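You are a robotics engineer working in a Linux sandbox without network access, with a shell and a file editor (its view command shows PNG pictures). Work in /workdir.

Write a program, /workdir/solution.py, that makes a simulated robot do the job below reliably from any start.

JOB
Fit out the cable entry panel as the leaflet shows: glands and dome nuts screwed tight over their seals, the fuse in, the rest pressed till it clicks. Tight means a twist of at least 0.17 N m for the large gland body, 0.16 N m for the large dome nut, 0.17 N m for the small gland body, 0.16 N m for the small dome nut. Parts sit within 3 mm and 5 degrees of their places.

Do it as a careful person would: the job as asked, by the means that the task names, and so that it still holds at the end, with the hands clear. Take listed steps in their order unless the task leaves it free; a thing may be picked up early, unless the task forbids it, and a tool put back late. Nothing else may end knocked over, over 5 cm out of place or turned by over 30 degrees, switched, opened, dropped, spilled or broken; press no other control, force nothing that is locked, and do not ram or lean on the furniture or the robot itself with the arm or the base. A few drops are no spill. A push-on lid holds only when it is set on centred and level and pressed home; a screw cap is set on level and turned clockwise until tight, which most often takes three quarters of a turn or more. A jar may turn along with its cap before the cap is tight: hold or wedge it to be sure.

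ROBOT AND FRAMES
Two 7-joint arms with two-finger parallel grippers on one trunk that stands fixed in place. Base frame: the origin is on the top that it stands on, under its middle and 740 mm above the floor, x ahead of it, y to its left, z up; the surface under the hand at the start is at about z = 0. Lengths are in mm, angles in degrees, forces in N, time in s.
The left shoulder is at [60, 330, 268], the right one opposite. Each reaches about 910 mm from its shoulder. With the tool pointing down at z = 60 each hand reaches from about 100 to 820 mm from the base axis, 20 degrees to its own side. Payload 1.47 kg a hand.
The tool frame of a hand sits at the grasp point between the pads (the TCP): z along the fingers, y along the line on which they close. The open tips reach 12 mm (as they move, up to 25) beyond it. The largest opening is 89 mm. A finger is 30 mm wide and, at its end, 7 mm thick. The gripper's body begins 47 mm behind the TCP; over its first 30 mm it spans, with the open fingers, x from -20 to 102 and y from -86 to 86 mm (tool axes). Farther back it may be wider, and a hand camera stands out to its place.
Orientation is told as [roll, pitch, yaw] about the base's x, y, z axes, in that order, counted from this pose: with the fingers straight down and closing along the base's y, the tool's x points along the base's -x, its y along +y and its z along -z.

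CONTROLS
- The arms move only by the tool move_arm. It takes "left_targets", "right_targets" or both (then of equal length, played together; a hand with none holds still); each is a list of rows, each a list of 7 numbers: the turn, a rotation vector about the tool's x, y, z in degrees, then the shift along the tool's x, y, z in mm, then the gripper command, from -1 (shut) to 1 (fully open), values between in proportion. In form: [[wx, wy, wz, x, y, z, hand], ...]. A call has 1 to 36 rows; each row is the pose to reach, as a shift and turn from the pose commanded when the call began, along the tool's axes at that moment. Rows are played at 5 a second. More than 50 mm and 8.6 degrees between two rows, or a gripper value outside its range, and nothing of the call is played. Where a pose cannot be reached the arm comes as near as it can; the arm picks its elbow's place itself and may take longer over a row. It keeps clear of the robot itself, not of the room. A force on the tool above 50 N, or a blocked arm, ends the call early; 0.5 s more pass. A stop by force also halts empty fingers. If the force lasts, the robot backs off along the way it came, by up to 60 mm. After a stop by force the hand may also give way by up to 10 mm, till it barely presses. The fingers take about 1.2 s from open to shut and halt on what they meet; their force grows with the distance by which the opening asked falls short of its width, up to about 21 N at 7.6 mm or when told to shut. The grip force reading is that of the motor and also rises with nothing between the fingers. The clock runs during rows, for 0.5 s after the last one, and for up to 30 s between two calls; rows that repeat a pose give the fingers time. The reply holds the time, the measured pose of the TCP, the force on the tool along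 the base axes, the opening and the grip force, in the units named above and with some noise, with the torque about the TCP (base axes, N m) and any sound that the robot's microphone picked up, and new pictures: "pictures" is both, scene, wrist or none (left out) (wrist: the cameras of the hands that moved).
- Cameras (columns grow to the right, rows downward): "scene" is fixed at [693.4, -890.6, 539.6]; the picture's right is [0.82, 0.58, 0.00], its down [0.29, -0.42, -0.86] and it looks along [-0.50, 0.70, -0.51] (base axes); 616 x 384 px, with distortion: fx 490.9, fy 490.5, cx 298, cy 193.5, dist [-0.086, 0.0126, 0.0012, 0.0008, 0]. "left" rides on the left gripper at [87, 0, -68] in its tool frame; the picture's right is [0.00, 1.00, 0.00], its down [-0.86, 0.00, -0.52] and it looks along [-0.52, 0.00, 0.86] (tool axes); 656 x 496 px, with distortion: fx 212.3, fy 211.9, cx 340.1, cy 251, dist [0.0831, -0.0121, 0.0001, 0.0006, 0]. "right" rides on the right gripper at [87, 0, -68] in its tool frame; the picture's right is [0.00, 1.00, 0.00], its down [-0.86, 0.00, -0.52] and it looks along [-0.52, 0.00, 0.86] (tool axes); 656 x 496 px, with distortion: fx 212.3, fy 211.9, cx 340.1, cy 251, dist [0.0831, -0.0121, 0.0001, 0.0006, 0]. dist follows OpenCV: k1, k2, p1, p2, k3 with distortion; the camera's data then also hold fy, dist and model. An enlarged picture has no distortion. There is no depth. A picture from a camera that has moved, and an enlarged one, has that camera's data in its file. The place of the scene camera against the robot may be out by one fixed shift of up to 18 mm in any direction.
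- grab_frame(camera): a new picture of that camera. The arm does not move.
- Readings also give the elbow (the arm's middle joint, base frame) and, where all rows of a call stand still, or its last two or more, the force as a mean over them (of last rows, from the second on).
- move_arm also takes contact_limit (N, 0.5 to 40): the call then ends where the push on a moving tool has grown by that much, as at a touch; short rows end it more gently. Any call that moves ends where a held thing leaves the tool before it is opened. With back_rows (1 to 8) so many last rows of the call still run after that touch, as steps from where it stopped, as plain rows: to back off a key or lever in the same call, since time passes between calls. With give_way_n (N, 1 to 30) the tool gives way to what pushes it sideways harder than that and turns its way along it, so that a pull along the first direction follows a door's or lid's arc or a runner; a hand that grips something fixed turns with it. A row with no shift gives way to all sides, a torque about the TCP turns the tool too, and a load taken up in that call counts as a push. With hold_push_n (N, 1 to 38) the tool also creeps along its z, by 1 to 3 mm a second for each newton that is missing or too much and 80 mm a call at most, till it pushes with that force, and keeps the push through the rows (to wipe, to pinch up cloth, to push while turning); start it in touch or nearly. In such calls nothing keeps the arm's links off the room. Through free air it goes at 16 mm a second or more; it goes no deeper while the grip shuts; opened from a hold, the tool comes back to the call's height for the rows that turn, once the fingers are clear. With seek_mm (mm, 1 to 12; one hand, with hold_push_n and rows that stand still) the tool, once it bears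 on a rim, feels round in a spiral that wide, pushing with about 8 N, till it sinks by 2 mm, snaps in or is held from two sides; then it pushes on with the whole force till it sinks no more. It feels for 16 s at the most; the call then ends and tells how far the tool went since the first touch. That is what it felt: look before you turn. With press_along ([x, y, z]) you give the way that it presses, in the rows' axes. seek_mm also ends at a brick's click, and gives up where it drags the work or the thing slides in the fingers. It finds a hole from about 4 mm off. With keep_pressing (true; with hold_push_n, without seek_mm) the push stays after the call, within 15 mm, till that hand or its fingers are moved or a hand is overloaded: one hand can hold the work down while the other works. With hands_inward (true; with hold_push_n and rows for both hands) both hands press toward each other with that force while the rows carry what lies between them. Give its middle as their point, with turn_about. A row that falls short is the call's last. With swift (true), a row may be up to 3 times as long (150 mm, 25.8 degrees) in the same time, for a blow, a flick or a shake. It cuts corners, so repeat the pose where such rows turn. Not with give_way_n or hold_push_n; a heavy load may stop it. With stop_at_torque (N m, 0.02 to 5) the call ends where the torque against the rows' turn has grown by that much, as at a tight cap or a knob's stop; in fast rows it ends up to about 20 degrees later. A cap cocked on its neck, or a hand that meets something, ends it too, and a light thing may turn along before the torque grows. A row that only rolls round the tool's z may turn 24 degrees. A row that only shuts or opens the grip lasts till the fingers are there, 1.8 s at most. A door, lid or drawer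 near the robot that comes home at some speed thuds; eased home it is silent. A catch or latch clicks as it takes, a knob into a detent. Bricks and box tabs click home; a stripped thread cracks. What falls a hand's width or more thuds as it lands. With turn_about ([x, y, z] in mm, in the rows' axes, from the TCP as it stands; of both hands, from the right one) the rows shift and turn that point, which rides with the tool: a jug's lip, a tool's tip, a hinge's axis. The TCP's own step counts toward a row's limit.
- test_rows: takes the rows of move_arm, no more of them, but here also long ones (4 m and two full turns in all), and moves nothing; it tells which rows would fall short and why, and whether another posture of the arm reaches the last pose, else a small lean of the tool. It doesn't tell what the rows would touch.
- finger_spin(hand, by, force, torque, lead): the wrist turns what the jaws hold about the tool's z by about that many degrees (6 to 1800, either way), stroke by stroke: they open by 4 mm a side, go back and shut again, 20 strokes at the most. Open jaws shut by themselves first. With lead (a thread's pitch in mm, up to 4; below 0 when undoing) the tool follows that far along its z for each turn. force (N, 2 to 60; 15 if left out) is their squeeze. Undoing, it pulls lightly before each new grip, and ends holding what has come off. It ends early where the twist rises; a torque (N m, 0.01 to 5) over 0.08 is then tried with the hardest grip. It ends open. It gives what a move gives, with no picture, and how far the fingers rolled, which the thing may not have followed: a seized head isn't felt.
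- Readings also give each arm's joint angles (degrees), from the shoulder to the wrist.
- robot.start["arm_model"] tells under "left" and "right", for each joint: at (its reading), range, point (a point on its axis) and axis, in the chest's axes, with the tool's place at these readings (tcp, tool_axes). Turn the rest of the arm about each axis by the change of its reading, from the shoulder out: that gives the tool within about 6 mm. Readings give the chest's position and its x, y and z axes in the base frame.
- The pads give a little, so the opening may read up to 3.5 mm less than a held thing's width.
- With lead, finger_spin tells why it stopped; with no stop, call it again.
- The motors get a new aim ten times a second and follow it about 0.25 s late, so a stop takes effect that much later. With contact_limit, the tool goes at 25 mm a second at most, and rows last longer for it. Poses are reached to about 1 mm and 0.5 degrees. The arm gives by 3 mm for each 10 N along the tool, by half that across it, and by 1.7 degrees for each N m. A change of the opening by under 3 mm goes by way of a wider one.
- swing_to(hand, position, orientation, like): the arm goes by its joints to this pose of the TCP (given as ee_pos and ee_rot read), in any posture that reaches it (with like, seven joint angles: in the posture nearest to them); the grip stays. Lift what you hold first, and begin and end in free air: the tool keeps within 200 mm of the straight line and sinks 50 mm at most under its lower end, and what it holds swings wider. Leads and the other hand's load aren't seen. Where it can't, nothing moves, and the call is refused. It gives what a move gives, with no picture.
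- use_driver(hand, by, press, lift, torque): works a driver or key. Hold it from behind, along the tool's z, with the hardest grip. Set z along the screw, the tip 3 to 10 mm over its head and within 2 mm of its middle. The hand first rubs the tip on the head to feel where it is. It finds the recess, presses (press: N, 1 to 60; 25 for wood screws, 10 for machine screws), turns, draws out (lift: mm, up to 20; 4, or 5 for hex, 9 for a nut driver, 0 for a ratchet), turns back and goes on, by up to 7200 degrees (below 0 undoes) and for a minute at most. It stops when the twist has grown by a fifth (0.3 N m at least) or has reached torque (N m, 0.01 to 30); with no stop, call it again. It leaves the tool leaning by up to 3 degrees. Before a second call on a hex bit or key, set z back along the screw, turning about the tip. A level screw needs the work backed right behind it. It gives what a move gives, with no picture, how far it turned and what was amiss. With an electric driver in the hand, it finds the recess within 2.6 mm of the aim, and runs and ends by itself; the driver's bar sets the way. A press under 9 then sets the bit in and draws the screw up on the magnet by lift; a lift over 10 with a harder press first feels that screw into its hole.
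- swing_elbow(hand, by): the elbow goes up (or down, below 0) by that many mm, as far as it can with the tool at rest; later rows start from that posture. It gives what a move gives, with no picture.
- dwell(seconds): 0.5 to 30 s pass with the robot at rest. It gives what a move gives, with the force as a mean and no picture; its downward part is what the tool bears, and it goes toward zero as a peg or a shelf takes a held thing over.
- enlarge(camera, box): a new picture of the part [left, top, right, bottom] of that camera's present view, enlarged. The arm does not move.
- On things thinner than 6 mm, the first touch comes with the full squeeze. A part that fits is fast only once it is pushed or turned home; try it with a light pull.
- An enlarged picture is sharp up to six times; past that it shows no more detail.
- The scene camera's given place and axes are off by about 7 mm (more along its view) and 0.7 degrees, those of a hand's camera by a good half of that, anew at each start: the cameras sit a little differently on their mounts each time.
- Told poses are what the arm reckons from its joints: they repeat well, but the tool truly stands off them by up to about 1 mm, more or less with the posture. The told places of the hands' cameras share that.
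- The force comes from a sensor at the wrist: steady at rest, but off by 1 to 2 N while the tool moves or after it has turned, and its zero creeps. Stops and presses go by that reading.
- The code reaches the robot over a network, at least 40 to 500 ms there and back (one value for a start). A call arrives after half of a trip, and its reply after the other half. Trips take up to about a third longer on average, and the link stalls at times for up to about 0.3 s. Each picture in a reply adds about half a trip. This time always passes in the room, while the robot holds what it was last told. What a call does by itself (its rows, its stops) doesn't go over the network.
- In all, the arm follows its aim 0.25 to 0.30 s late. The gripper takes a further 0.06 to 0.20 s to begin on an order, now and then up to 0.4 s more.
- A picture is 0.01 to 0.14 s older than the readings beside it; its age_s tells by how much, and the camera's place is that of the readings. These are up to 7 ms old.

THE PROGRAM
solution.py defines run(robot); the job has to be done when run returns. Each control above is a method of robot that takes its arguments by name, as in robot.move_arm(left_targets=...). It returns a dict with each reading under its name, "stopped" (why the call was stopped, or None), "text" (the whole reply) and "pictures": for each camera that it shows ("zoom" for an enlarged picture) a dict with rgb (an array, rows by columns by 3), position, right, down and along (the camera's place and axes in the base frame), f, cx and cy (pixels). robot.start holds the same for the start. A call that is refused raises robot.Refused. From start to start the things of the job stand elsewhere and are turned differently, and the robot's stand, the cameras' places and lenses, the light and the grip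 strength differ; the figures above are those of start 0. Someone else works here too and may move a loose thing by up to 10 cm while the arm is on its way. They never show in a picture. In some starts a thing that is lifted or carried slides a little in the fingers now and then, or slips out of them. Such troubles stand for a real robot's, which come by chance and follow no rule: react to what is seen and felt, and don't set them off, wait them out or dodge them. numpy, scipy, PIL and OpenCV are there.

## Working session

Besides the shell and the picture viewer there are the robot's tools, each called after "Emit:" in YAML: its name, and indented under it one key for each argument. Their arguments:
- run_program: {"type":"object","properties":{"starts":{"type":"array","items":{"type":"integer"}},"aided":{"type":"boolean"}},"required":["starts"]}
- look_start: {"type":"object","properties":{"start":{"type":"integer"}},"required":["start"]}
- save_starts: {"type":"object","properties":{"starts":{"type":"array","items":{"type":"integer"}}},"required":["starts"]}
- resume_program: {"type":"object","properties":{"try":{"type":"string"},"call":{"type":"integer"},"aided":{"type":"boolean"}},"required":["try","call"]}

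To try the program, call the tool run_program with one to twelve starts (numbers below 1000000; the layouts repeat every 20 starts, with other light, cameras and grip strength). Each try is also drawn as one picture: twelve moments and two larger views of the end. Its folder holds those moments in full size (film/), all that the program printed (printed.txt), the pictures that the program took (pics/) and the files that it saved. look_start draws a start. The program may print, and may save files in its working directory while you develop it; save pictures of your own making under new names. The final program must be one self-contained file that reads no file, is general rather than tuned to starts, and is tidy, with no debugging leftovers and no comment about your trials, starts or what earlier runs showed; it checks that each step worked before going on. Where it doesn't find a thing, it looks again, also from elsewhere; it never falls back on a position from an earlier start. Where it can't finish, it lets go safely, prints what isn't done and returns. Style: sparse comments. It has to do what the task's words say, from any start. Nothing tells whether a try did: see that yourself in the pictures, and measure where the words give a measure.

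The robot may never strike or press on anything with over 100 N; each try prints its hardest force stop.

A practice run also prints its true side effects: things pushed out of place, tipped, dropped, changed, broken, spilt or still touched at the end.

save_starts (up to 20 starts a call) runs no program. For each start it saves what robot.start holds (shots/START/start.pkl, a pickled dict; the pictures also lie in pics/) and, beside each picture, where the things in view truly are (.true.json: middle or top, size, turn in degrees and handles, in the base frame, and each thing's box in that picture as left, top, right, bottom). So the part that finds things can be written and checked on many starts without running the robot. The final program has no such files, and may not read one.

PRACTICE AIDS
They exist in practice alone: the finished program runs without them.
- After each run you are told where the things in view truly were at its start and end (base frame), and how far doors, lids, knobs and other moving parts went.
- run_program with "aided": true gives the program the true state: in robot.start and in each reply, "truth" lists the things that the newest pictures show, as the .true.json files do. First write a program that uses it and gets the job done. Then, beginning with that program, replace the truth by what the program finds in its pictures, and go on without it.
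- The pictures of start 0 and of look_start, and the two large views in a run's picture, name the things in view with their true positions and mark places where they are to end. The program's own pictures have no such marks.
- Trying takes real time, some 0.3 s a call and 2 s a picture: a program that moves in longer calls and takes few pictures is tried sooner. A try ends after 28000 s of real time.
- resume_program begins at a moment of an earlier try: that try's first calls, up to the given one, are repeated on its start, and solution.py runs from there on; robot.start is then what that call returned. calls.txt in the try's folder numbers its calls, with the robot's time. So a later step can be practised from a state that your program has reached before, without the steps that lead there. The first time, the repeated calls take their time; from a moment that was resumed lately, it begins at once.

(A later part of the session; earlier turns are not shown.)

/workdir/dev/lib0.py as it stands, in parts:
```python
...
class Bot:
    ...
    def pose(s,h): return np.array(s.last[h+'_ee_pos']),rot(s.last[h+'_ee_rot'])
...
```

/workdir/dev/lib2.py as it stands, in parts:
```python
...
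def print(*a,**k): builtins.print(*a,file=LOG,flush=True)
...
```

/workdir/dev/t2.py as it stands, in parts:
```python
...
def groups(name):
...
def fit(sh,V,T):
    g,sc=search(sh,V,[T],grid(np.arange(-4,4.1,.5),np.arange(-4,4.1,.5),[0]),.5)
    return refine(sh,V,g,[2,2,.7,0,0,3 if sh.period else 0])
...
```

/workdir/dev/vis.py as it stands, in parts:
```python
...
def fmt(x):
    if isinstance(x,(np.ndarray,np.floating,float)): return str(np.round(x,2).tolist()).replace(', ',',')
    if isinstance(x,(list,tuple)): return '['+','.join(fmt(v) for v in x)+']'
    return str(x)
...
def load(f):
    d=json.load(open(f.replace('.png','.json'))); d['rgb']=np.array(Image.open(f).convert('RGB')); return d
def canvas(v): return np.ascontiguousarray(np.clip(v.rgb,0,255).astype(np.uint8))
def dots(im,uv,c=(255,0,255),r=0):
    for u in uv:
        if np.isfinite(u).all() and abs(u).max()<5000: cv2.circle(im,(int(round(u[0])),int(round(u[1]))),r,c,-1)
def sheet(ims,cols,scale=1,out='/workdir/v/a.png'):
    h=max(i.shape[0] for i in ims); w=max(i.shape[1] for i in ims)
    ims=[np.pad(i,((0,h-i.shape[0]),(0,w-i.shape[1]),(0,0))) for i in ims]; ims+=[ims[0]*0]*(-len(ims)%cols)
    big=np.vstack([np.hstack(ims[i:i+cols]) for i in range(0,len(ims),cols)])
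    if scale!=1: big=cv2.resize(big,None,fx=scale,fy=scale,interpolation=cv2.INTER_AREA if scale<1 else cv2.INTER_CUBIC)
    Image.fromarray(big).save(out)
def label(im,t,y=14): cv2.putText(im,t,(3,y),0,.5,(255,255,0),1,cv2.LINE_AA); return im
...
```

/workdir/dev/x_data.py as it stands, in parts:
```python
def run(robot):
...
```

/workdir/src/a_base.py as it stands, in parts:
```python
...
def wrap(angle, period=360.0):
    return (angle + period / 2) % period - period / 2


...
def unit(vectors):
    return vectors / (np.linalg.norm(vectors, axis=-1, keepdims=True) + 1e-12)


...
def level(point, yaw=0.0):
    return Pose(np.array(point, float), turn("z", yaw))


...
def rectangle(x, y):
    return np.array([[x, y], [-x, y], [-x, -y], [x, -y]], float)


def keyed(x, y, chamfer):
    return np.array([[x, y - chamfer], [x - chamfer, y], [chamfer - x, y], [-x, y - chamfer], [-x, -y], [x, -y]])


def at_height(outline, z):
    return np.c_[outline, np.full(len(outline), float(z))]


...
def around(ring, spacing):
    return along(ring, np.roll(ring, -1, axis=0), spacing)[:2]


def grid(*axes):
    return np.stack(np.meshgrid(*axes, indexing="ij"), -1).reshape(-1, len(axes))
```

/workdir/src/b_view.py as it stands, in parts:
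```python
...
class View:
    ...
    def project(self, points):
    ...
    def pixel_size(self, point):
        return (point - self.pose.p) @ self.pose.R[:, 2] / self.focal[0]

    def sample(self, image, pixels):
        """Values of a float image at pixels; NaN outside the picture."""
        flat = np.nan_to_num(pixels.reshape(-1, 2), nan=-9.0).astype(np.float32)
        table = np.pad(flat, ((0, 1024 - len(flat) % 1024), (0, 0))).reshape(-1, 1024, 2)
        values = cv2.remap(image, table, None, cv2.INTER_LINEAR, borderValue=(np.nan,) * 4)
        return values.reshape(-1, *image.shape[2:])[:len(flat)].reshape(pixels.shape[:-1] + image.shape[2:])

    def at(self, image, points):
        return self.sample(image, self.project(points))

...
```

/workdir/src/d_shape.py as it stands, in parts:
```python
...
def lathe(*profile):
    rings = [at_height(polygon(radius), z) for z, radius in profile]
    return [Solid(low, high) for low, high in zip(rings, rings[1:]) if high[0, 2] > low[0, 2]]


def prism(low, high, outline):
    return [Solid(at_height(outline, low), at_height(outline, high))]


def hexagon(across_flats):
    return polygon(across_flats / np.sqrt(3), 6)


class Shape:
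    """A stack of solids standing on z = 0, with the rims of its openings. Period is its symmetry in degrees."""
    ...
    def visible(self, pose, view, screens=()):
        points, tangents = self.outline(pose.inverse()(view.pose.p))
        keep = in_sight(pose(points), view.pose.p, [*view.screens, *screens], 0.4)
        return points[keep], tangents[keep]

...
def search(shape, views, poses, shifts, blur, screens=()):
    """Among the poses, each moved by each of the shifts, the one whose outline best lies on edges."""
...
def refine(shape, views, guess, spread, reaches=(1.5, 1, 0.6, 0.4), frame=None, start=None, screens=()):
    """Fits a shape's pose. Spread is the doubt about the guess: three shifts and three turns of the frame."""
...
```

View /workdir/v/a.png

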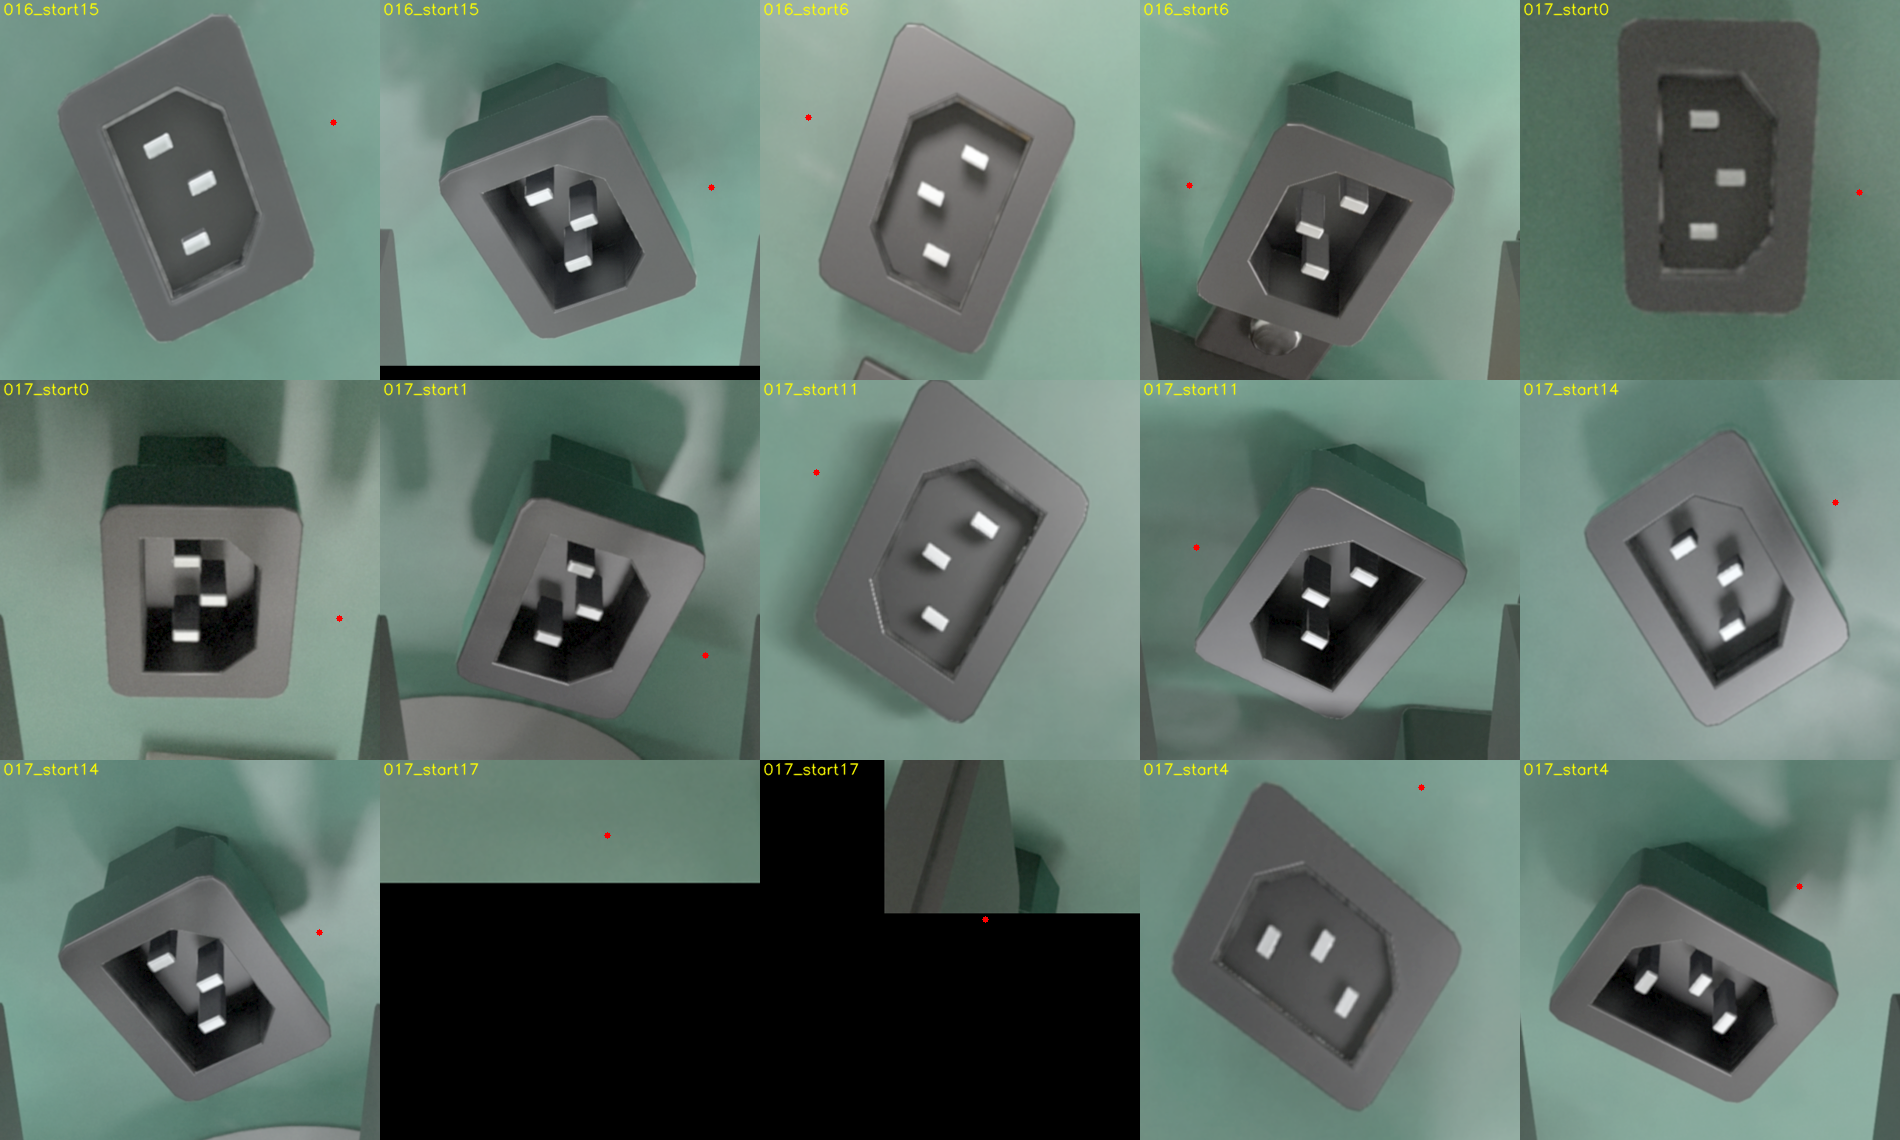

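```bash
cd /workdir/dev && cat > t5.py <<'E'
from t2 import *
def bevelled(x,y,c): return np.array([[x,y-c],[x-c,y],[c-x,y],[-x,y-c],[-x,c-y],[c-x,-y],[x-c,-y],[x,c-y]])
def body(p): return Shape(lathe((0,p['rt']),(p['z0'],p['rt']))+prism(p['z0'],p['z1'],hexagon(p['af']))+lathe((p['z1'],p['r']),(p['zc'],p['r']),(p['h'],p['r2'])),[(p['zb'],p['rb'])],60)
def nut(p): return Shape(prism(0,p['z1'],hexagon(p['af']))+lathe((p['z1'],p['r']),(p['zc'],p['r']),(p['h'],p['r2'])),[(p['h'],p['ra']),(p['zb'],p['rb'])],60)
def seal(p): return Shape(lathe((0,p['r']),(p['zc'],p['r']),(p['h'],p['r2'])),[(p['zb'],p['rb'])])
def grom(p): return Shape(lathe((0,p['rt']),(p['z0'],p['rt']),(p['z0'],p['r']),(p['zc'],p['r']),(p['h'],p['r2'])),[(p['h'],p['ra']),(p['zb'],p['rb'])])
def cap(p): return Shape(lathe((0,p['r']),(p['zc'],p['r']),(p['h'],p['r2'])))
def holder(p): return Shape(lathe((0,p['rt']),(p['z0'],p['rt']),(p['z0'],p['r']),(p['h'],p['r'])),[(p['h'],p['ra']),(p['zb'],p['rb'])])
def ind(p): return Shape(lathe((0,p['rt']),(p['z0'],p['rt']),(p['z0'],p['r']),(p['z1'],p['r']),(p['z1'],p['rl']),(p['zc'],p['rl']),(p['h'],p['r2'])))
def inlet(p): return Shape(prism(0,p['z0'],keyed(p['bx'],p['by'],p['bc']))+prism(p['z0'],p['h'],bevelled(p['x'],p['y'],p['c'])),[(p['h'],keyed(p['kx'],p['ky'],p['kc']))]+[(p['zp'],rectangle(p['pw'],p['pl'])+c) for c in([-p['px'],-p['py']],[p['px'],-p['py']],[0,p['pm']])],360)
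M={
'large gland body':(body,dict(rt=15.3,z0=8,z1=18,af=37,r=15.8,zc=30,h=31,r2=14.8,zb=30,rb=12.7)),
'small gland body':(body,dict(rt=12,z0=8,z1=18,af=30,r=12.3,zc=30,h=31,r2=11.3,zb=30,rb=9.1)),
'large dome nut':(nut,dict(z1=14,af=37,r=18.4,zc=16.3,h=20.6,r2=14.3,ra=9.4,zb=20,rb=8.6)),
'small dome nut':(nut,dict(z1=14,af=30,r=14.9,zc=16.3,h=20.6,r2=10.8,ra=5.9,zb=19.8,rb=5.1)),
'red gland seal':(seal,dict(r=12.5,zc=20.5,h=22,r2=11,zb=21,rb=8)),
'blue gland seal':(seal,dict(r=9,zc=20.5,h=22,r2=7.5,zb=21,rb=4.5)),
'white grommet':(grom,dict(rt=10.7,z0=7,r=15,zc=15,h=17,r2=13,ra=6.9,zb=16,rb=5.9)),
'fuse cap':(cap,dict(r=8,zc=13,h=14,r2=7)),
'fuse holder':(holder,dict(rt=6.3,z0=20,r=10,h=31,ra=4.5,zb=30,rb=3.3)),
'green indicator':(ind,dict(rt=7.7,z0=20,r=11,z1=28,rl=9.5,zc=32,h=36,r2=6)),
'fuse':(cap,dict(r=3.1,zc=31.5,h=32,r2=2.6)),
'mains inlet':(inlet,dict(z0=17,bx=13.7,by=9.6,bc=6,h=27,x=18,y=14,c=2,kx=12,ky=8,kc=5,zp=25,pw=1,pl=2,px=7,py=2,pm=2)),
}
def score(sh,G):
    tot=[]
    for V,P in G:
        for v in V:
            pts,tan=sh.visible(P,v)
            if len(pts)<5: continue
            u=v.project(P(pts)); n=unit(v.project(P(pts+.1*tan))-u)@[[0,-1],[1,0]]
            x,y=(v.sample(s,u) for s in v.sl)
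            tot.append(np.nan_to_num(np.tanh(np.linalg.norm(x*n[:,:1]+y*n[:,1:],axis=1)/3)).mean())
    return np.mean(tot)
if __name__=='__main__':
  for n in sys.argv[1:] or M:
    f,p=M[n]; p=dict(p); G=[(V,T) for run,V,T in groups(n) if not(n=='mains inlet' and '17' in run[4:])]
    for V,T in G:
        for v in V:
            s=cv2.GaussianBlur(v.rgb,(0,0),.8); v.sl=[cv2.Sobel(s,-1,*o)/8/np.sqrt(s.mean(2,keepdims=True)+10)*2.5*2 for o in((1,0),(0,1))]
    for it in range(2):
        F=[fit(f(p),V,T) for V,T in G]; H=[(V,P) for (V,T),(P,s) in zip(G,F) if s>.3]
        for k in p:
            ds=np.array([0,-.15,.15,-.3,.3,-.6,.6,-1.2,1.2][:9 if it==0 else 7]); sc=[score(f({**p,k:p[k]+d}),H) for d in ds]; p[k]=round(p[k]+ds[np.argmax(np.array(sc)-.002*abs(ds))],2)
    F=[fit(f(p),V,T) for V,T in G]
    print(n,{k:(float(v),M[n][1][k]) if v!=M[n][1][k] else float(v) for k,v in p.items()},'dz',fmt(np.median([P.p[2]-T.p[2] for (V,T),(P,s) in zip(G,F)])),'sup',fmt(np.median([s for P,s in F])),flush=True)
E
(python3 t5.py 'large gland body' 'small gland body' 'large dome nut' 'small dome nut' 'red gland seal' 'blue gland seal' > /tmp/a.txt &  python3 t5.py 'white grommet' 'fuse cap' 'fuse holder' 'green indicator' fuse 'mains inlet' > /tmp/b.txt; wait); cat /tmp/a.txt /tmp/b.txt
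```

```text
large gland body {'rt': 15.3, 'z0': (7.85, 8), 'z1': 18.0, 'af': (37.15, 37), 'r': 15.8, 'zc': 30.0, 'h': (29.8, 31), 'r2': 14.8, 'zb': 30.0, 'rb': 12.7} dz 0.28 sup 0.78
small gland body {'rt': 12.0, 'z0': (8.3, 8), 'z1': (17.7, 18), 'af': (30.3, 30), 'r': (12.15, 12.3), 'zc': 30.0, 'h': (29.8, 31), 'r2': 11.3, 'zb': (30.15, 30), 'rb': 9.1} dz 0.52 sup 0.76
large dome nut {'z1': (12.2, 14), 'af': (37.15, 37), 'r': (18.7, 18.4), 'zc': (16.45, 16.3), 'h': (20.75, 20.6), 'r2': (14.45, 14.3), 'ra': (9.25, 9.4), 'zb': 20.0, 'rb': 8.6} dz 0.63 sup 0.75
small dome nut {'z1': (15.8, 14), 'af': (30.15, 30), 'r': (15.05, 14.9), 'zc': 16.3, 'h': 20.6, 'r2': (10.95, 10.8), 'ra': (5.6, 5.9), 'zb': 19.8, 'rb': 5.1} dz 1.05 sup 0.65
red gland seal {'r': (12.35, 12.5), 'zc': (20.35, 20.5), 'h': (22.6, 22), 'r2': (12.2, 11), 'zb': (20.85, 21), 'rb': (7.85, 8)} dz 0.52 sup 0.81
blue gland seal {'r': (8.85, 9), 'zc': 20.5, 'h': (22.6, 22), 'r2': (8.7, 7.5), 'zb': 21.0, 'rb': (4.35, 4.5)} dz 0.79 sup 0.78
white grommet {'rt': 10.7, 'z0': 7.0, 'r': 15.0, 'zc': 15.0, 'h': 17.0, 'r2': 13.0, 'ra': 6.9, 'zb': 16.0, 'rb': 5.9} dz 0.63 sup 0.87
fuse cap {'r': 8.0, 'zc': (12.85, 13), 'h': (12.8, 14), 'r2': 7.0} dz 0.42 sup 0.91
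fuse holder {'rt': 6.3, 'z0': (20.15, 20), 'r': 10.0, 'h': (30.55, 31), 'ra': (3.3, 4.5), 'zb': (30.3, 30), 'rb': (3.45, 3.3)} dz 0.14 sup 0.82
green indicator {'rt': 7.7, 'z0': 20.0, 'r': 11.0, 'z1': (28.15, 28), 'rl': (9.2, 9.5), 'zc': (33.35, 32), 'h': (37.2, 36), 'r2': (6.6, 6)} dz 0.15 sup 0.6
fuse {'r': 3.1, 'zc': (31.2, 31.5), 'h': (30.8, 32), 'r2': 2.6} dz 0.12 sup 0.84
MOVED between looks 017_start17 mains inlet
mains inlet {'z0': (16.25, 17), 'bx': 13.7, 'by': (9.9, 9.6), 'bc': 6.0, 'h': (27.15, 27), 'x': 18.0, 'y': (13.85, 14), 'c': (2.15, 2), 'kx': (12.6, 12), 'ky': (8.3, 8), 'kc': 5.0, 'zp': 25.0, 'pw': (1.15, 1), 'pl': 2.0, 'px': 7.0, 'py': 2.0, 'pm': 2.0} dz 0.06 sup 0.67
```

```bash
cd /workdir/dev && cat > t6.py <<'E'
from t5 import *
def tile(v,sh,P,size=300,pad=1.5):
    im=canvas(v); mid=P([0,0,sh.height/2]); c=v.project(mid); s=max(sh.radius,sh.height/2)*pad/v.pixel_size(mid)
    A=np.array([[1,0,s-c[0]],[0,1,s-c[1]]])*size/2/s
    im=cv2.warpAffine(im,A,(size,size),flags=cv2.INTER_CUBIC); im=(255*(im/255.)**.6).astype(np.uint8)
    dots(im,v.project(P(sh.visible(P,v)[0]))@A[:,:2].T+A[:,2],(255,0,0),0); return im
if __name__=='__main__':
  ims=[]
  for n in ['large dome nut','small dome nut','green indicator']:
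    f,p=M[n]; sh=f(p)
    for run,V,T in list(groups(n))[:4]:
        P,s=fit(sh,V,T); ims.append(label(tile(V[-1],sh,P,420),run))
  sheet(ims,4)
E
python3 t6.py
```

```text
(no output)
```

View /workdir/v/a.png

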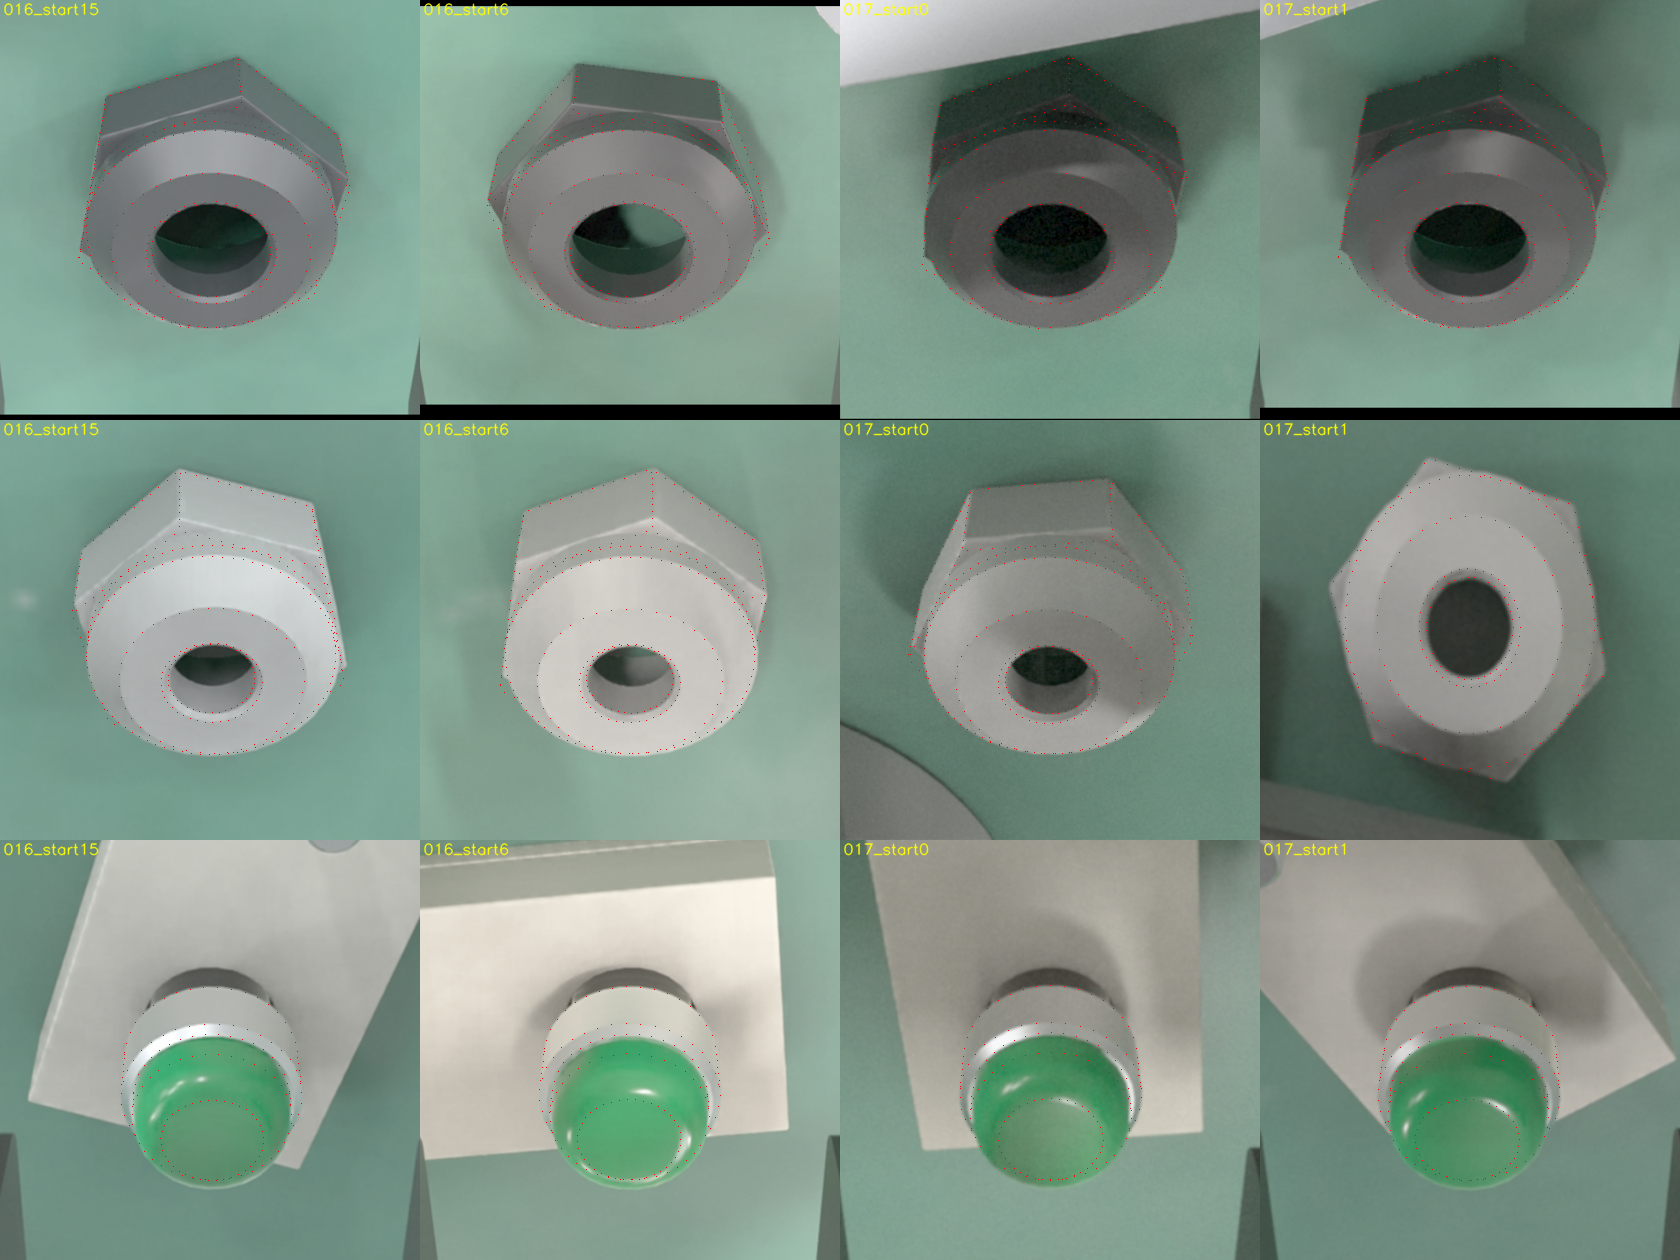

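```bash
cd /workdir/dev && ls ../runs/017_start0/pics | head -30; cat > t7.py <<'E'
from vis import *
ims=[]
for run in ('017_start0','017_start17'):
    fs=sorted(glob.glob(f'/workdir/runs/{run}/pics/*.png')); fs=[f for f in fs if not os.path.basename(f).startswith('000') and 'zoom' not in f][:3]
    ims+=[label(load(f)['rgb'].copy(),f[-14:]) for f in fs]
sheet(ims,3)
E
python3 t7.py
```

```text
000_left.json
000_left.png
000_right.json
000_right.png
000_scene.json
000_scene.png
010_right.json
010_right.png
015_right.json
015_right.png
019_right.json
019_right.png
025_right.json
025_right.png
029_zoom.json
029_zoom.png
032_zoom.json
032_zoom.png
036_zoom.json
036_zoom.png
040_zoom.json
040_zoom.png
046_zoom.json
046_zoom.png
049_zoom.json
049_zoom.png
054_zoom.json
054_zoom.png
058_zoom.json
058_zoom.png
```

View /workdir/v/a.png

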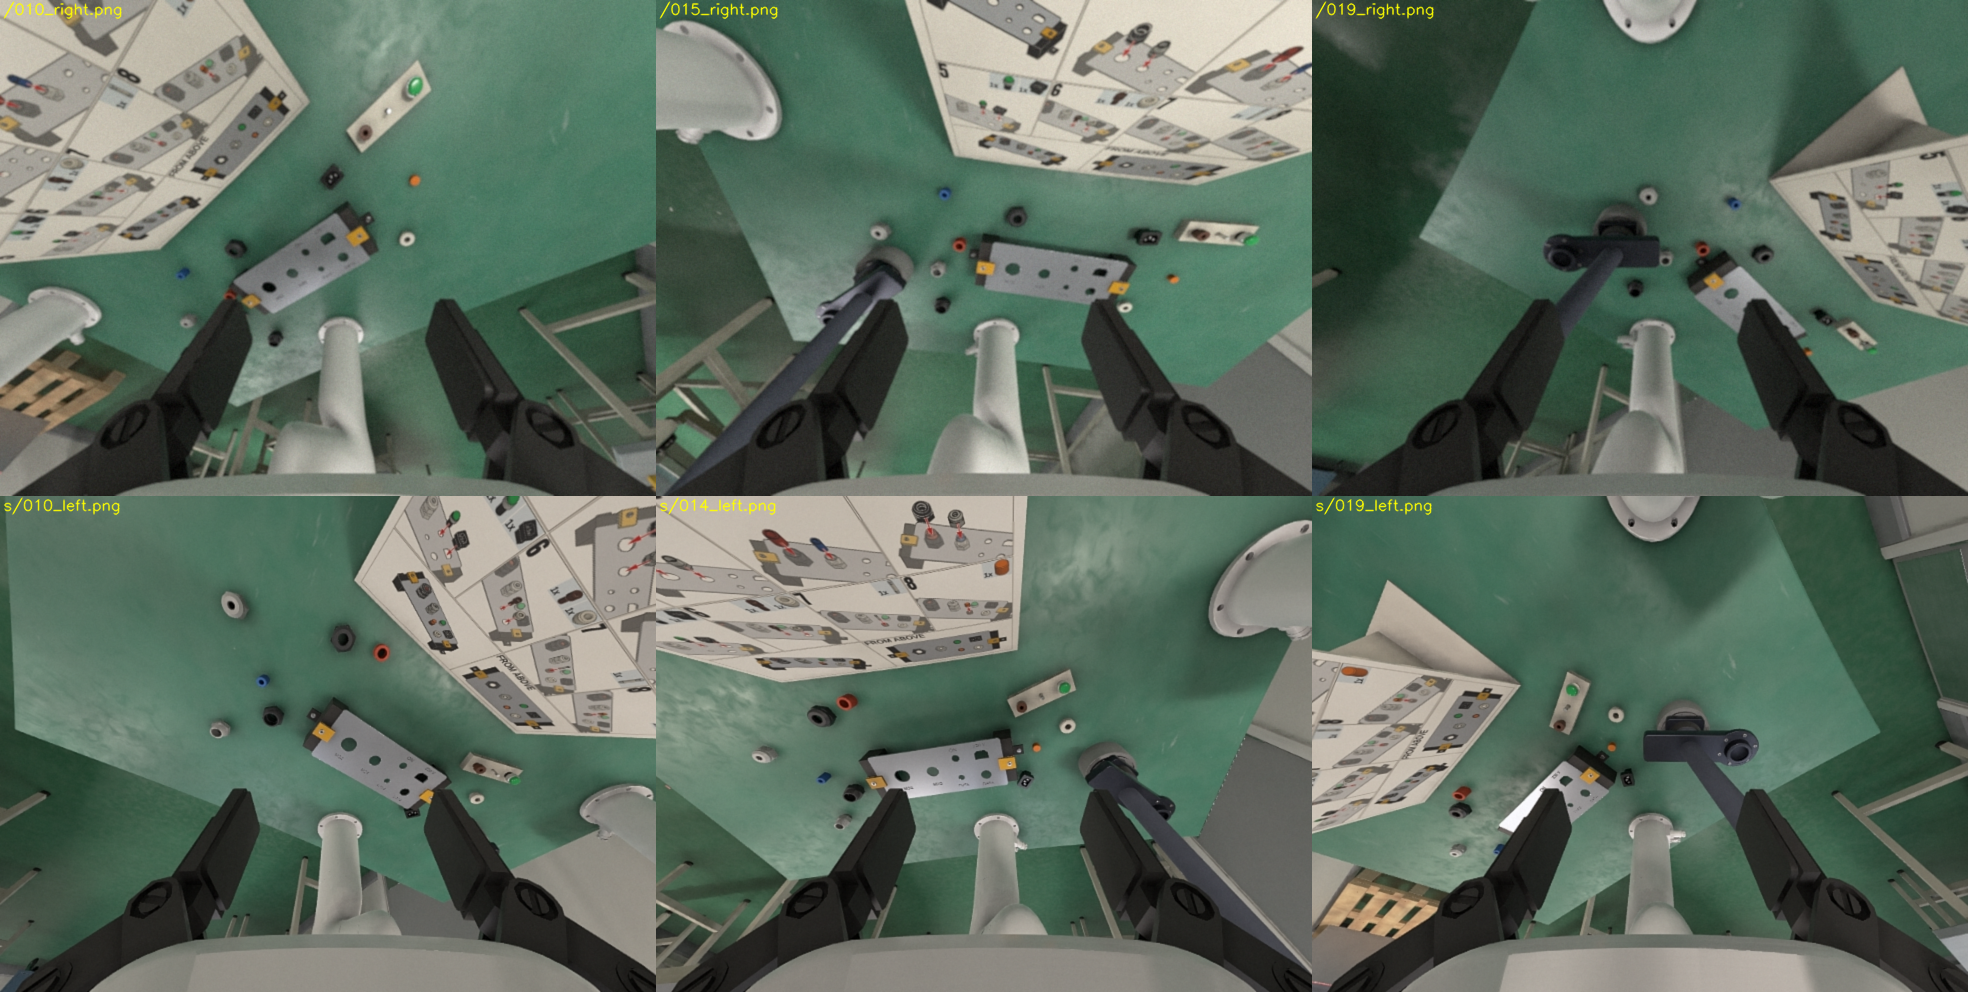

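```bash
cd /workdir && grep -n -i "fuse" runs/012_start10/log.txt | tail -12 | cut -c1-200; cat > src/e_parts.py <<'E'


# ---------------------------------------------------------------- the parts

def gland_body(thread, flats, neck, bore):
    solids = lathe((0, thread), (8, thread)) + prism(8, 18, hexagon(flats)) + lathe((18, neck), (30, neck))
    return Shape(solids, [(30, bore)], 60)


def dome_nut(flats, bore):
    solids = prism(0, 13, hexagon(flats)) + lathe((13, flats / 2), (16.4, flats / 2), (20.7, flats / 2 - 4.1))
    return Shape(solids, [(20.7, bore + 0.7), (20, bore)], 60)


def seal(radius, bore):
    return Shape(lathe((0, radius), (20.5, radius), (22, radius - 1.5)), [(21, bore)])


def inlet():
    corner = np.array([[18, 12], [16, 14]])
    flange = np.vstack([corner, corner[::-1] * [-1, 1], -corner, corner[::-1] * [1, -1]])
    pins = [(25, rectangle(1.1, 2) + centre) for centre in ([-7, -2], [7, -2], [0, 2])]
    return Shape(prism(0, 17, keyed(13.7, 9.6, 6)) + prism(17, 27, flange), [(27, keyed(12.5, 8.3, 5))] + pins, 360)


# Tips: how far above its foot a part is gripped. Entry, seat: its foot's height at the opening and when home.
Part = namedtuple("Part", "name kind shape tone width tips hole entry seat")
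BLACK, GREY = (-0.6, 0, 0), (0.35, 0, 0)
PARTS = [
    Part("large gland body", "body", gland_body(15.3, 37, 15.8, 12.7), BLACK, 37, 10.5, "M32", 45, 37),
    Part("small gland body", "body", gland_body(12, 30, 12.2, 9.1), GREY, 30, 10.5, "M25", 45, 37),
    Part("red gland seal", "seal", seal(12.4, 7.9), (-0.3, 1, -0.2), 25, 15.5, "M32", 68, 55),
    Part("blue gland seal", "seal", seal(8.9, 4.4), (-0.2, -0.6, 0.5), 18, 15.5, "M25", 68, 55),
    Part("large dome nut", "nut", dome_nut(37, 8.6), BLACK, 37, 3, "M32", 77, 62),
    Part("small dome nut", "nut", dome_nut(30, 5.0), GREY, 30, 3, "M25", 77, 62),
    Part("green indicator", "snap", Shape(lathe((0, 7.7), (20, 7.7), (20, 11), (28, 11), (28, 9.3), (34, 9.3), (37, 7))),
         (0, -0.8, -0.4), 22, 22.5, "ON", 45, 25),
    Part("mains inlet", "snap", inlet(), BLACK, 28, 19.5, "230 V", 45, 28),
    Part("fuse holder", "snap", Shape(lathe((0, 6.3), (20, 6.3), (20, 10), (30.7, 10)), [(30.2, 3.4)]),
         (-0.4, 0.3, -0.1), 20, 23, "FUSE", 45, 25),
    Part("white grommet", "snap", Shape(lathe((0, 10.7), (7, 10.7), (7, 15), (15, 15), (17, 13)), [(17, 6.9), (16, 5.9)]),
         (0.6, 0, 0), 30, 9.5, "DATA", 45, 38),
    Part("fuse", "fuse", Shape(lathe((0, 3.1), (31.5, 3.1))), GREY, 6, 24, "FUSE", 56, 31),
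    Part("fuse cap", "snap", Shape(lathe((0, 8), (13, 8), (14, 7))), (0.1, 0.6, -0.8), 16, 3.5, "FUSE", 63, 56),
]
E
cd dev; cat > t8.py <<'E'
from t2 import *
P={p.name:p for p in PARTS}
def tone_of(shape,pose,v):
    top=shape.solids[-1].high; z=top[0,2]
    ring=top[:,:2] if len(top)>10 else around(top,3)[0][:,:2]
    return np.nanmedian(v.at(v.tones,pose(at_height(ring*.88,z))),0)
def ident(part,v,foot):
    yaws=np.arange(0,part.shape.period or 1,6)
    sh=grid(np.arange(-7,7.1,1),np.arange(-7,7.1,1),[0])
    g,sc=search(part.shape,[v],[level(foot,y) for y in yaws],sh,.7)
    Q,su=refine(part.shape,[v],g,[2,2,.5,0,0,4 if part.shape.period else 0])
    return Q,sc,su
if __name__=='__main__':
 for n in P:
    T=[];S=[];t0=time.time()
    for run,V,T0 in groups(n):
        if n=='mains inlet' and run=='017_start17': continue
        v=V[0]; foot=T0.p+[2,-2,0]
        res={m:ident(P[m],v,foot) for m in P}
        Q,sc,su=res[n]; T.append(tone_of(P[n].shape,Q,v))
        o=max((m for m in P if m!=n),key=lambda m:res[m][1]); o2=max((m for m in P if m!=n),key=lambda m:res[m][2])
        S.append(f'   {sc:.2f}/{su:.2f} e{np.linalg.norm((Q.p-T0.p)[:2]):.1f} y{wrap(Q.yaw-T0.yaw,P[n].shape.period or 1e-9):.0f} | {o[:12]} {res[o][1]:.2f} | {o2[:12]} {res[o2][2]:.2f}')
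    print(n,'tone',fmt(np.median(T,0)),fmt(np.min(T,0)),fmt(np.max(T,0)),round(time.time()-t0)); print('\n'.join(S),flush=True)
E
time python3 t8.py
```

```text
158:   TRUTH fuse ([260.0, 106.0, 55.0], 57.0, 116, [44.0, 66.0])
159:===== fuse cap
166:   TRUTH fuse cap ([163.0, -78.0, 92.0], -157.0, 0, [85.0, 99.0])
169:   TRUTH fuse cap ([248.0, 124.0, 80.0], -93.0, 0, [73.0, 87.0])
172:   TRUTH fuse cap ([249.0, 122.0, 64.0], -93.0, 0, [57.0, 72.0])
175:   TRUTH fuse cap ([249.0, 122.0, 63.0], -93.0, 0, [56.0, 70.0])
178:   TRUTH fuse cap ([249.0, 121.0, 63.0], -92.0, 1, [56.0, 70.0])
181:   TRUTH fuse cap ([249.0, 121.0, 63.0], -92.0, 1, [56.0, 70.0])
184:   TRUTH fuse cap ([249.0, 121.0, 63.0], -92.0, 1, [56.0, 70.0])
187:   TRUTH fuse cap ([249.0, 121.0, 63.0], -92.0, 1, [56.0, 70.0])
189:   TRUTH fuse cap ([249.0, 121.0, 63.0], -92.0, 1, [56.0, 70.0])
192:   TRUTH fuse cap ([249.0, 122.0, 63.0], -92.0, 0, [56.0, 70.0])
large gland body tone [-0.33000001311302185,-0.03999999910593033,0.009999999776482582] [-0.49000000953674316,-0.05999999865889549,-0.0] [-0.1599999964237213,-0.019999999552965164,0.019999999552965164] 7
   0.72/0.80 e0.9 y1 | small gland  0.58 | small gland  0.41
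   0.63/0.73 e1.7 y-0 | large dome n 0.52 | small gland  0.42
   0.61/0.61 e0.6 y1 | large dome n 0.49 | green indica 0.45
   0.69/0.81 e2.1 y-0 | large dome n 0.65 | small gland  0.46
   0.64/0.76 e1.1 y-1 | large dome n 0.50 | small gland  0.45
   0.68/0.77 e1.3 y-1 | large dome n 0.63 | fuse holder 0.48
   0.65/0.78 e0.4 y0 | large dome n 0.59 | white gromme 0.49
   0.68/0.79 e2.0 y-1 | small gland  0.53 | white gromme 0.48
   0.67/0.72 e1.3 y1 | large dome n 0.51 | fuse holder 0.47
small gland body tone [0.5,-0.029999999329447746,-0.019999999552965164] [0.05000000074505806,-0.05000000074505806,-0.03999999910593033] [0.6299999952316284,-0.009999999776482582,-0.009999999776482582] 7
   0.77/0.78 e1.4 y2 | red gland se 0.76 | fuse cap 0.44
   0.79/0.73 e1.7 y1 | red gland se 0.72 | fuse cap 0.54
   0.71/0.66 e0.7 y-2 | red gland se 0.61 | blue gland s 0.39
   0.79/0.77 e2.2 y2 | green indica 0.71 | green indica 0.43
   0.72/0.76 e1.7 y-0 | green indica 0.61 | green indica 0.38
   0.82/0.81 e1.2 y1 | red gland se 0.78 | fuse cap 0.52
   0.83/0.80 e1.1 y2 | red gland se 0.73 | fuse holder 0.50
   0.78/0.80 e2.3 y-0 | red gland se 0.62 | fuse holder 0.59
   0.60/0.80 e1.0 y-1 | green indica 0.30 | fuse cap 0.34
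red gland seal tone [-0.09000000357627869,0.7400000095367432,-0.23999999463558197] [-0.1899999976158142,0.7099999785423279,-0.25999999046325684] [-0.05999999865889549,0.7900000214576721,-0.20999999344348907] 7
   0.74/0.63 e1.1 y-0 | fuse cap 0.79 | fuse cap 0.41
   0.70/0.60 e0.8 y-0 | fuse cap 0.62 | green indica 0.56
   0.75/0.59 e1.3 y-0 | fuse cap 0.72 | fuse 0.47
   0.72/0.63 e2.0 y-0 | fuse cap 0.71 | green indica 0.55
   0.70/0.64 e1.8 y-0 | green indica 0.61 | fuse cap 0.48
   0.71/0.65 e0.9 y-0 | fuse cap 0.64 | fuse cap 0.53
   0.69/0.64 e0.6 y-0 | fuse cap 0.67 | fuse cap 0.57
   0.72/0.61 e2.1 y0 | fuse cap 0.73 | fuse cap 0.52
   0.77/0.60 e1.0 y-0 | fuse cap 0.67 | green indica 0.51
blue gland seal tone [0.009999999776482582,-0.47999998927116394,0.4300000071525574] [-0.10999999940395355,-0.5199999809265137,0.4099999964237213] [0.05999999865889549,-0.46000000834465027,0.46000000834465027] 6
   0.69/0.65 e1.5 y-0 | fuse 0.55 | fuse 0.38
   0.67/0.57 e2.4 y-0 | fuse 0.57 | fuse 0.42
   0.62/0.63 e1.8 y-0 | fuse 0.75 | fuse 0.36
   0.75/0.69 e1.2 y-0 | fuse cap 0.59 | fuse 0.34
   0.62/0.62 e1.0 y-0 | fuse 0.55 | fuse 0.33
   0.65/0.63 e0.8 y-0 | fuse 0.68 | fuse 0.35
   0.66/0.65 e1.8 y-0 | fuse cap 0.63 | fuse 0.44
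   0.70/0.59 e0.9 y-0 | fuse 0.59 | fuse 0.32
large dome nut tone [-0.38999998569488525,-0.03999999910593033,0.009999999776482582] [-0.49000000953674316,-0.05999999865889549,-0.0] [-0.28999999165534973,-0.019999999552965164,0.009999999776482582] 7
   0.62/0.75 e1.3 y1 | fuse cap 0.42 | white gromme 0.33
   0.68/0.84 e0.7 y0 | large gland  0.45 | white gromme 0.42
   0.66/0.80 e1.4 y0 | large gland  0.46 | white gromme 0.51
   0.64/0.76 e0.9 y-0 | blue gland s 0.44 | white gromme 0.42
   0.70/0.86 e1.3 y0 | large gland  0.43 | white gromme 0.41
   0.69/0.70 e0.4 y0 | large gland  0.42 | white gromme 0.35
   0.60/0.71 e0.7 y1 | fuse 0.38 | blue gland s 0.28
   0.70/0.84 e1.6 y0 | large gland  0.43 | white gromme 0.41
   0.61/0.74 e1.3 y1 | large gland  0.43 | fuse cap 0.33
small dome nut tone [0.47999998927116394,-0.029999999329447746,-0.029999999329447746] [0.1899999976158142,-0.05000000074505806,-0.03999999910593033] [0.6200000047683716,-0.009999999776482582,-0.019999999552965164] 7
   0.62/0.84 e1.7 y1 | fuse holder 0.60 | fuse 0.31
   0.61/0.85 e0.9 y-0 | fuse holder 0.50 | small gland  0.30
   0.46/0.69 e2.6 y0 | white gromme 0.38 | small gland  0.31
   0.60/0.75 e1.2 y-0 | fuse holder 0.64 | small gland  0.30
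   0.69/0.77 e1.1 y0 | fuse holder 0.66 | fuse 0.28
   0.71/0.79 e1.6 y0 | fuse holder 0.68 | white gromme 0.22
   0.66/0.84 e1.1 y-0 | fuse holder 0.68 | fuse 0.25
   0.60/0.83 e1.4 y-0 | fuse holder 0.63 | small gland  0.28
   0.59/0.78 e0.6 y0 | white gromme 0.47 | fuse 0.32
green indicator tone [-0.3100000023841858,-1.159999966621399,-0.6000000238418579] [-0.49000000953674316,-1.2400000095367432,-0.6200000047683716] [-0.14000000059604645,-1.1100000143051147,-0.5699999928474426] 7
   0.51/0.49 e1.2 y-0 | red gland se 0.43 | fuse holder 0.30
   0.62/0.61 e1.7 y-0 | red gland se 0.63 | red gland se 0.38
   0.54/0.55 e2.1 y-0 | red gland se 0.54 | fuse 0.42
   0.51/0.50 e0.6 y-0 | red gland se 0.48 | fuse holder 0.47
   0.60/0.60 e0.9 y-0 | red gland se 0.57 | fuse 0.43
   0.52/0.49 e1.2 y-0 | red gland se 0.45 | fuse holder 0.29
   0.52/0.47 e0.8 y-0 | red gland se 0.47 | mains inlet 0.30
   0.56/0.43 e2.6 y-0 | red gland se 0.50 | mains inlet 0.28
   0.57/0.25 e1.5 y-0 | red gland se 0.49 | fuse holder 0.30
MOVED between looks 017_start17 mains inlet
mains inlet tone [-0.5400000214576721,-0.03999999910593033,-0.009999999776482582] [-0.9300000071525574,-0.07000000029802322,-0.05000000074505806] [-0.17000000178813934,-0.009999999776482582,0.009999999776482582] 7
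   0.57/0.73 e0.3 y1 | fuse cap 0.31 | small gland  0.27
   0.55/0.71 e1.5 y-0 | fuse cap 0.38 | fuse 0.34
   0.48/0.72 e1.8 y-0 | fuse 0.31 | fuse cap 0.36
   0.49/0.63 e1.1 y0 | fuse holder 0.21 | fuse 0.39
   0.56/0.74 e0.8 y0 | fuse cap 0.34 | fuse 0.44
   0.46/0.69 e1.6 y-0 | fuse 0.27 | fuse 0.41
   0.57/0.75 e2.7 y0 | fuse 0.33 | fuse 0.27
   0.58/0.75 e0.9 y-0 | fuse cap 0.30 | fuse 0.41
fuse holder tone [-0.5899999737739563,0.3100000023841858,-0.1899999976158142] [-0.6700000166893005,0.20000000298023224,-0.23000000417232513] [-0.07999999821186066,0.3499999940395355,-0.09000000357627869] 7
   0.77/0.99 e0.8 y-0 | fuse 0.73 | fuse 0.61
   0.59/0.99 e1.4 y-0 | red gland se 0.45 | fuse 0.83
   0.77/0.95 e2.2 y-0 | fuse 0.72 | fuse 0.65
   0.73/1.00 e0.7 y-0 | fuse 0.66 | fuse 0.66
   0.61/1.00 e1.0 y-0 | small dome n 0.48 | fuse 0.50
   0.68/0.99 e0.9 y-0 | fuse 0.55 | fuse 0.65
   0.78/0.98 e0.3 y-0 | fuse 0.65 | fuse 0.93
   0.73/1.00 e2.0 y-0 | fuse 0.67 | fuse 0.66
   0.86/1.00 e1.1 y-0 | fuse 0.85 | fuse 0.49
white grommet tone [0.6800000071525574,-0.019999999552965164,-0.05000000074505806] [0.3100000023841858,-0.05000000074505806,-0.05999999865889549] [0.7900000214576721,0.009999999776482582,-0.03999999910593033] 7
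   0.74/0.95 e1.0 y-0 | fuse cap 0.62 | small dome n 0.53
   0.70/0.94 e1.9 y-0 | fuse cap 0.70 | small dome n 0.56
   0.75/0.95 e1.2 y-0 | fuse cap 0.67 | small dome n 0.57
   0.80/0.97 e0.9 y-0 | fuse cap 0.73 | small dome n 0.52
   0.72/0.98 e0.8 y-0 | fuse cap 0.71 | small dome n 0.56
   0.74/0.89 e1.3 y-0 | small dome n 0.54 | small dome n 0.57
   0.70/0.96 e0.6 y-0 | fuse cap 0.61 | small dome n 0.49
   0.74/0.93 e2.5 y0 | fuse cap 0.68 | small dome n 0.58
   0.76/0.87 e0.4 y-0 | fuse cap 0.65 | small dome n 0.58
fuse tone [0.1899999976158142,-0.05999999865889549,-0.03999999910593033] [0.07000000029802322,-0.10000000149011612,-0.10000000149011612] [0.41999998688697815,-0.009999999776482582,-0.019999999552965164] 7
   0.48/0.75 e1.7 y-0 | blue gland s 0.27 | fuse holder 0.39
   0.53/0.70 e1.5 y-0 | fuse cap 0.26 | fuse holder 0.18
   0.47/0.78 e1.7 y-0 | blue gland s 0.22 | fuse holder 0.31
   0.45/0.75 e1.9 y-0 | blue gland s 0.25 | fuse holder 0.32
   0.38/0.47 e5.7 y-0 | fuse holder 0.24 | fuse holder 0.21
   0.45/0.75 e1.4 y-0 | blue gland s 0.23 | fuse holder 0.39
   0.38/0.81 e0.7 y-0 | fuse holder 0.23 | fuse holder 0.44
   0.45/0.68 e2.6 y-0 | fuse holder 0.25 | fuse holder 0.41
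   0.44/0.67 e0.7 y-0 | blue gland s 0.22 | fuse holder 0.35
fuse cap tone [0.11999999731779099,0.5,-0.550000011920929] [-0.2199999988079071,0.46000000834465027,-0.8700000047683716] [0.25,0.5400000214576721,-0.47999998927116394] 8
   0.83/0.99 e0.3 y-0 | green indica 0.46 | red gland se 0.28
   0.71/0.34 e1.1 y-0 | blue gland s 0.40 | green indica 0.40
   0.76/0.91 e2.2 y-0 | blue gland s 0.46 | green indica 0.38
   0.76/0.98 e0.7 y-0 | blue gland s 0.43 | red gland se 0.29
   0.73/0.99 e0.6 y-0 | green indica 0.44 | green indica 0.39
   0.79/0.84 e0.9 y-0 | blue gland s 0.49 | red gland se 0.31
   0.80/0.97 e0.5 y-0 | blue gland s 0.47 | red gland se 0.31
   0.83/0.87 e1.9 y-0 | blue gland s 0.48 | red gland se 0.19
   0.80/0.81 e0.7 y-0 | blue gland s 0.45 | green indica 0.34
real	1m24.321s
user	1m20.042s
sys	0m2.961s
```

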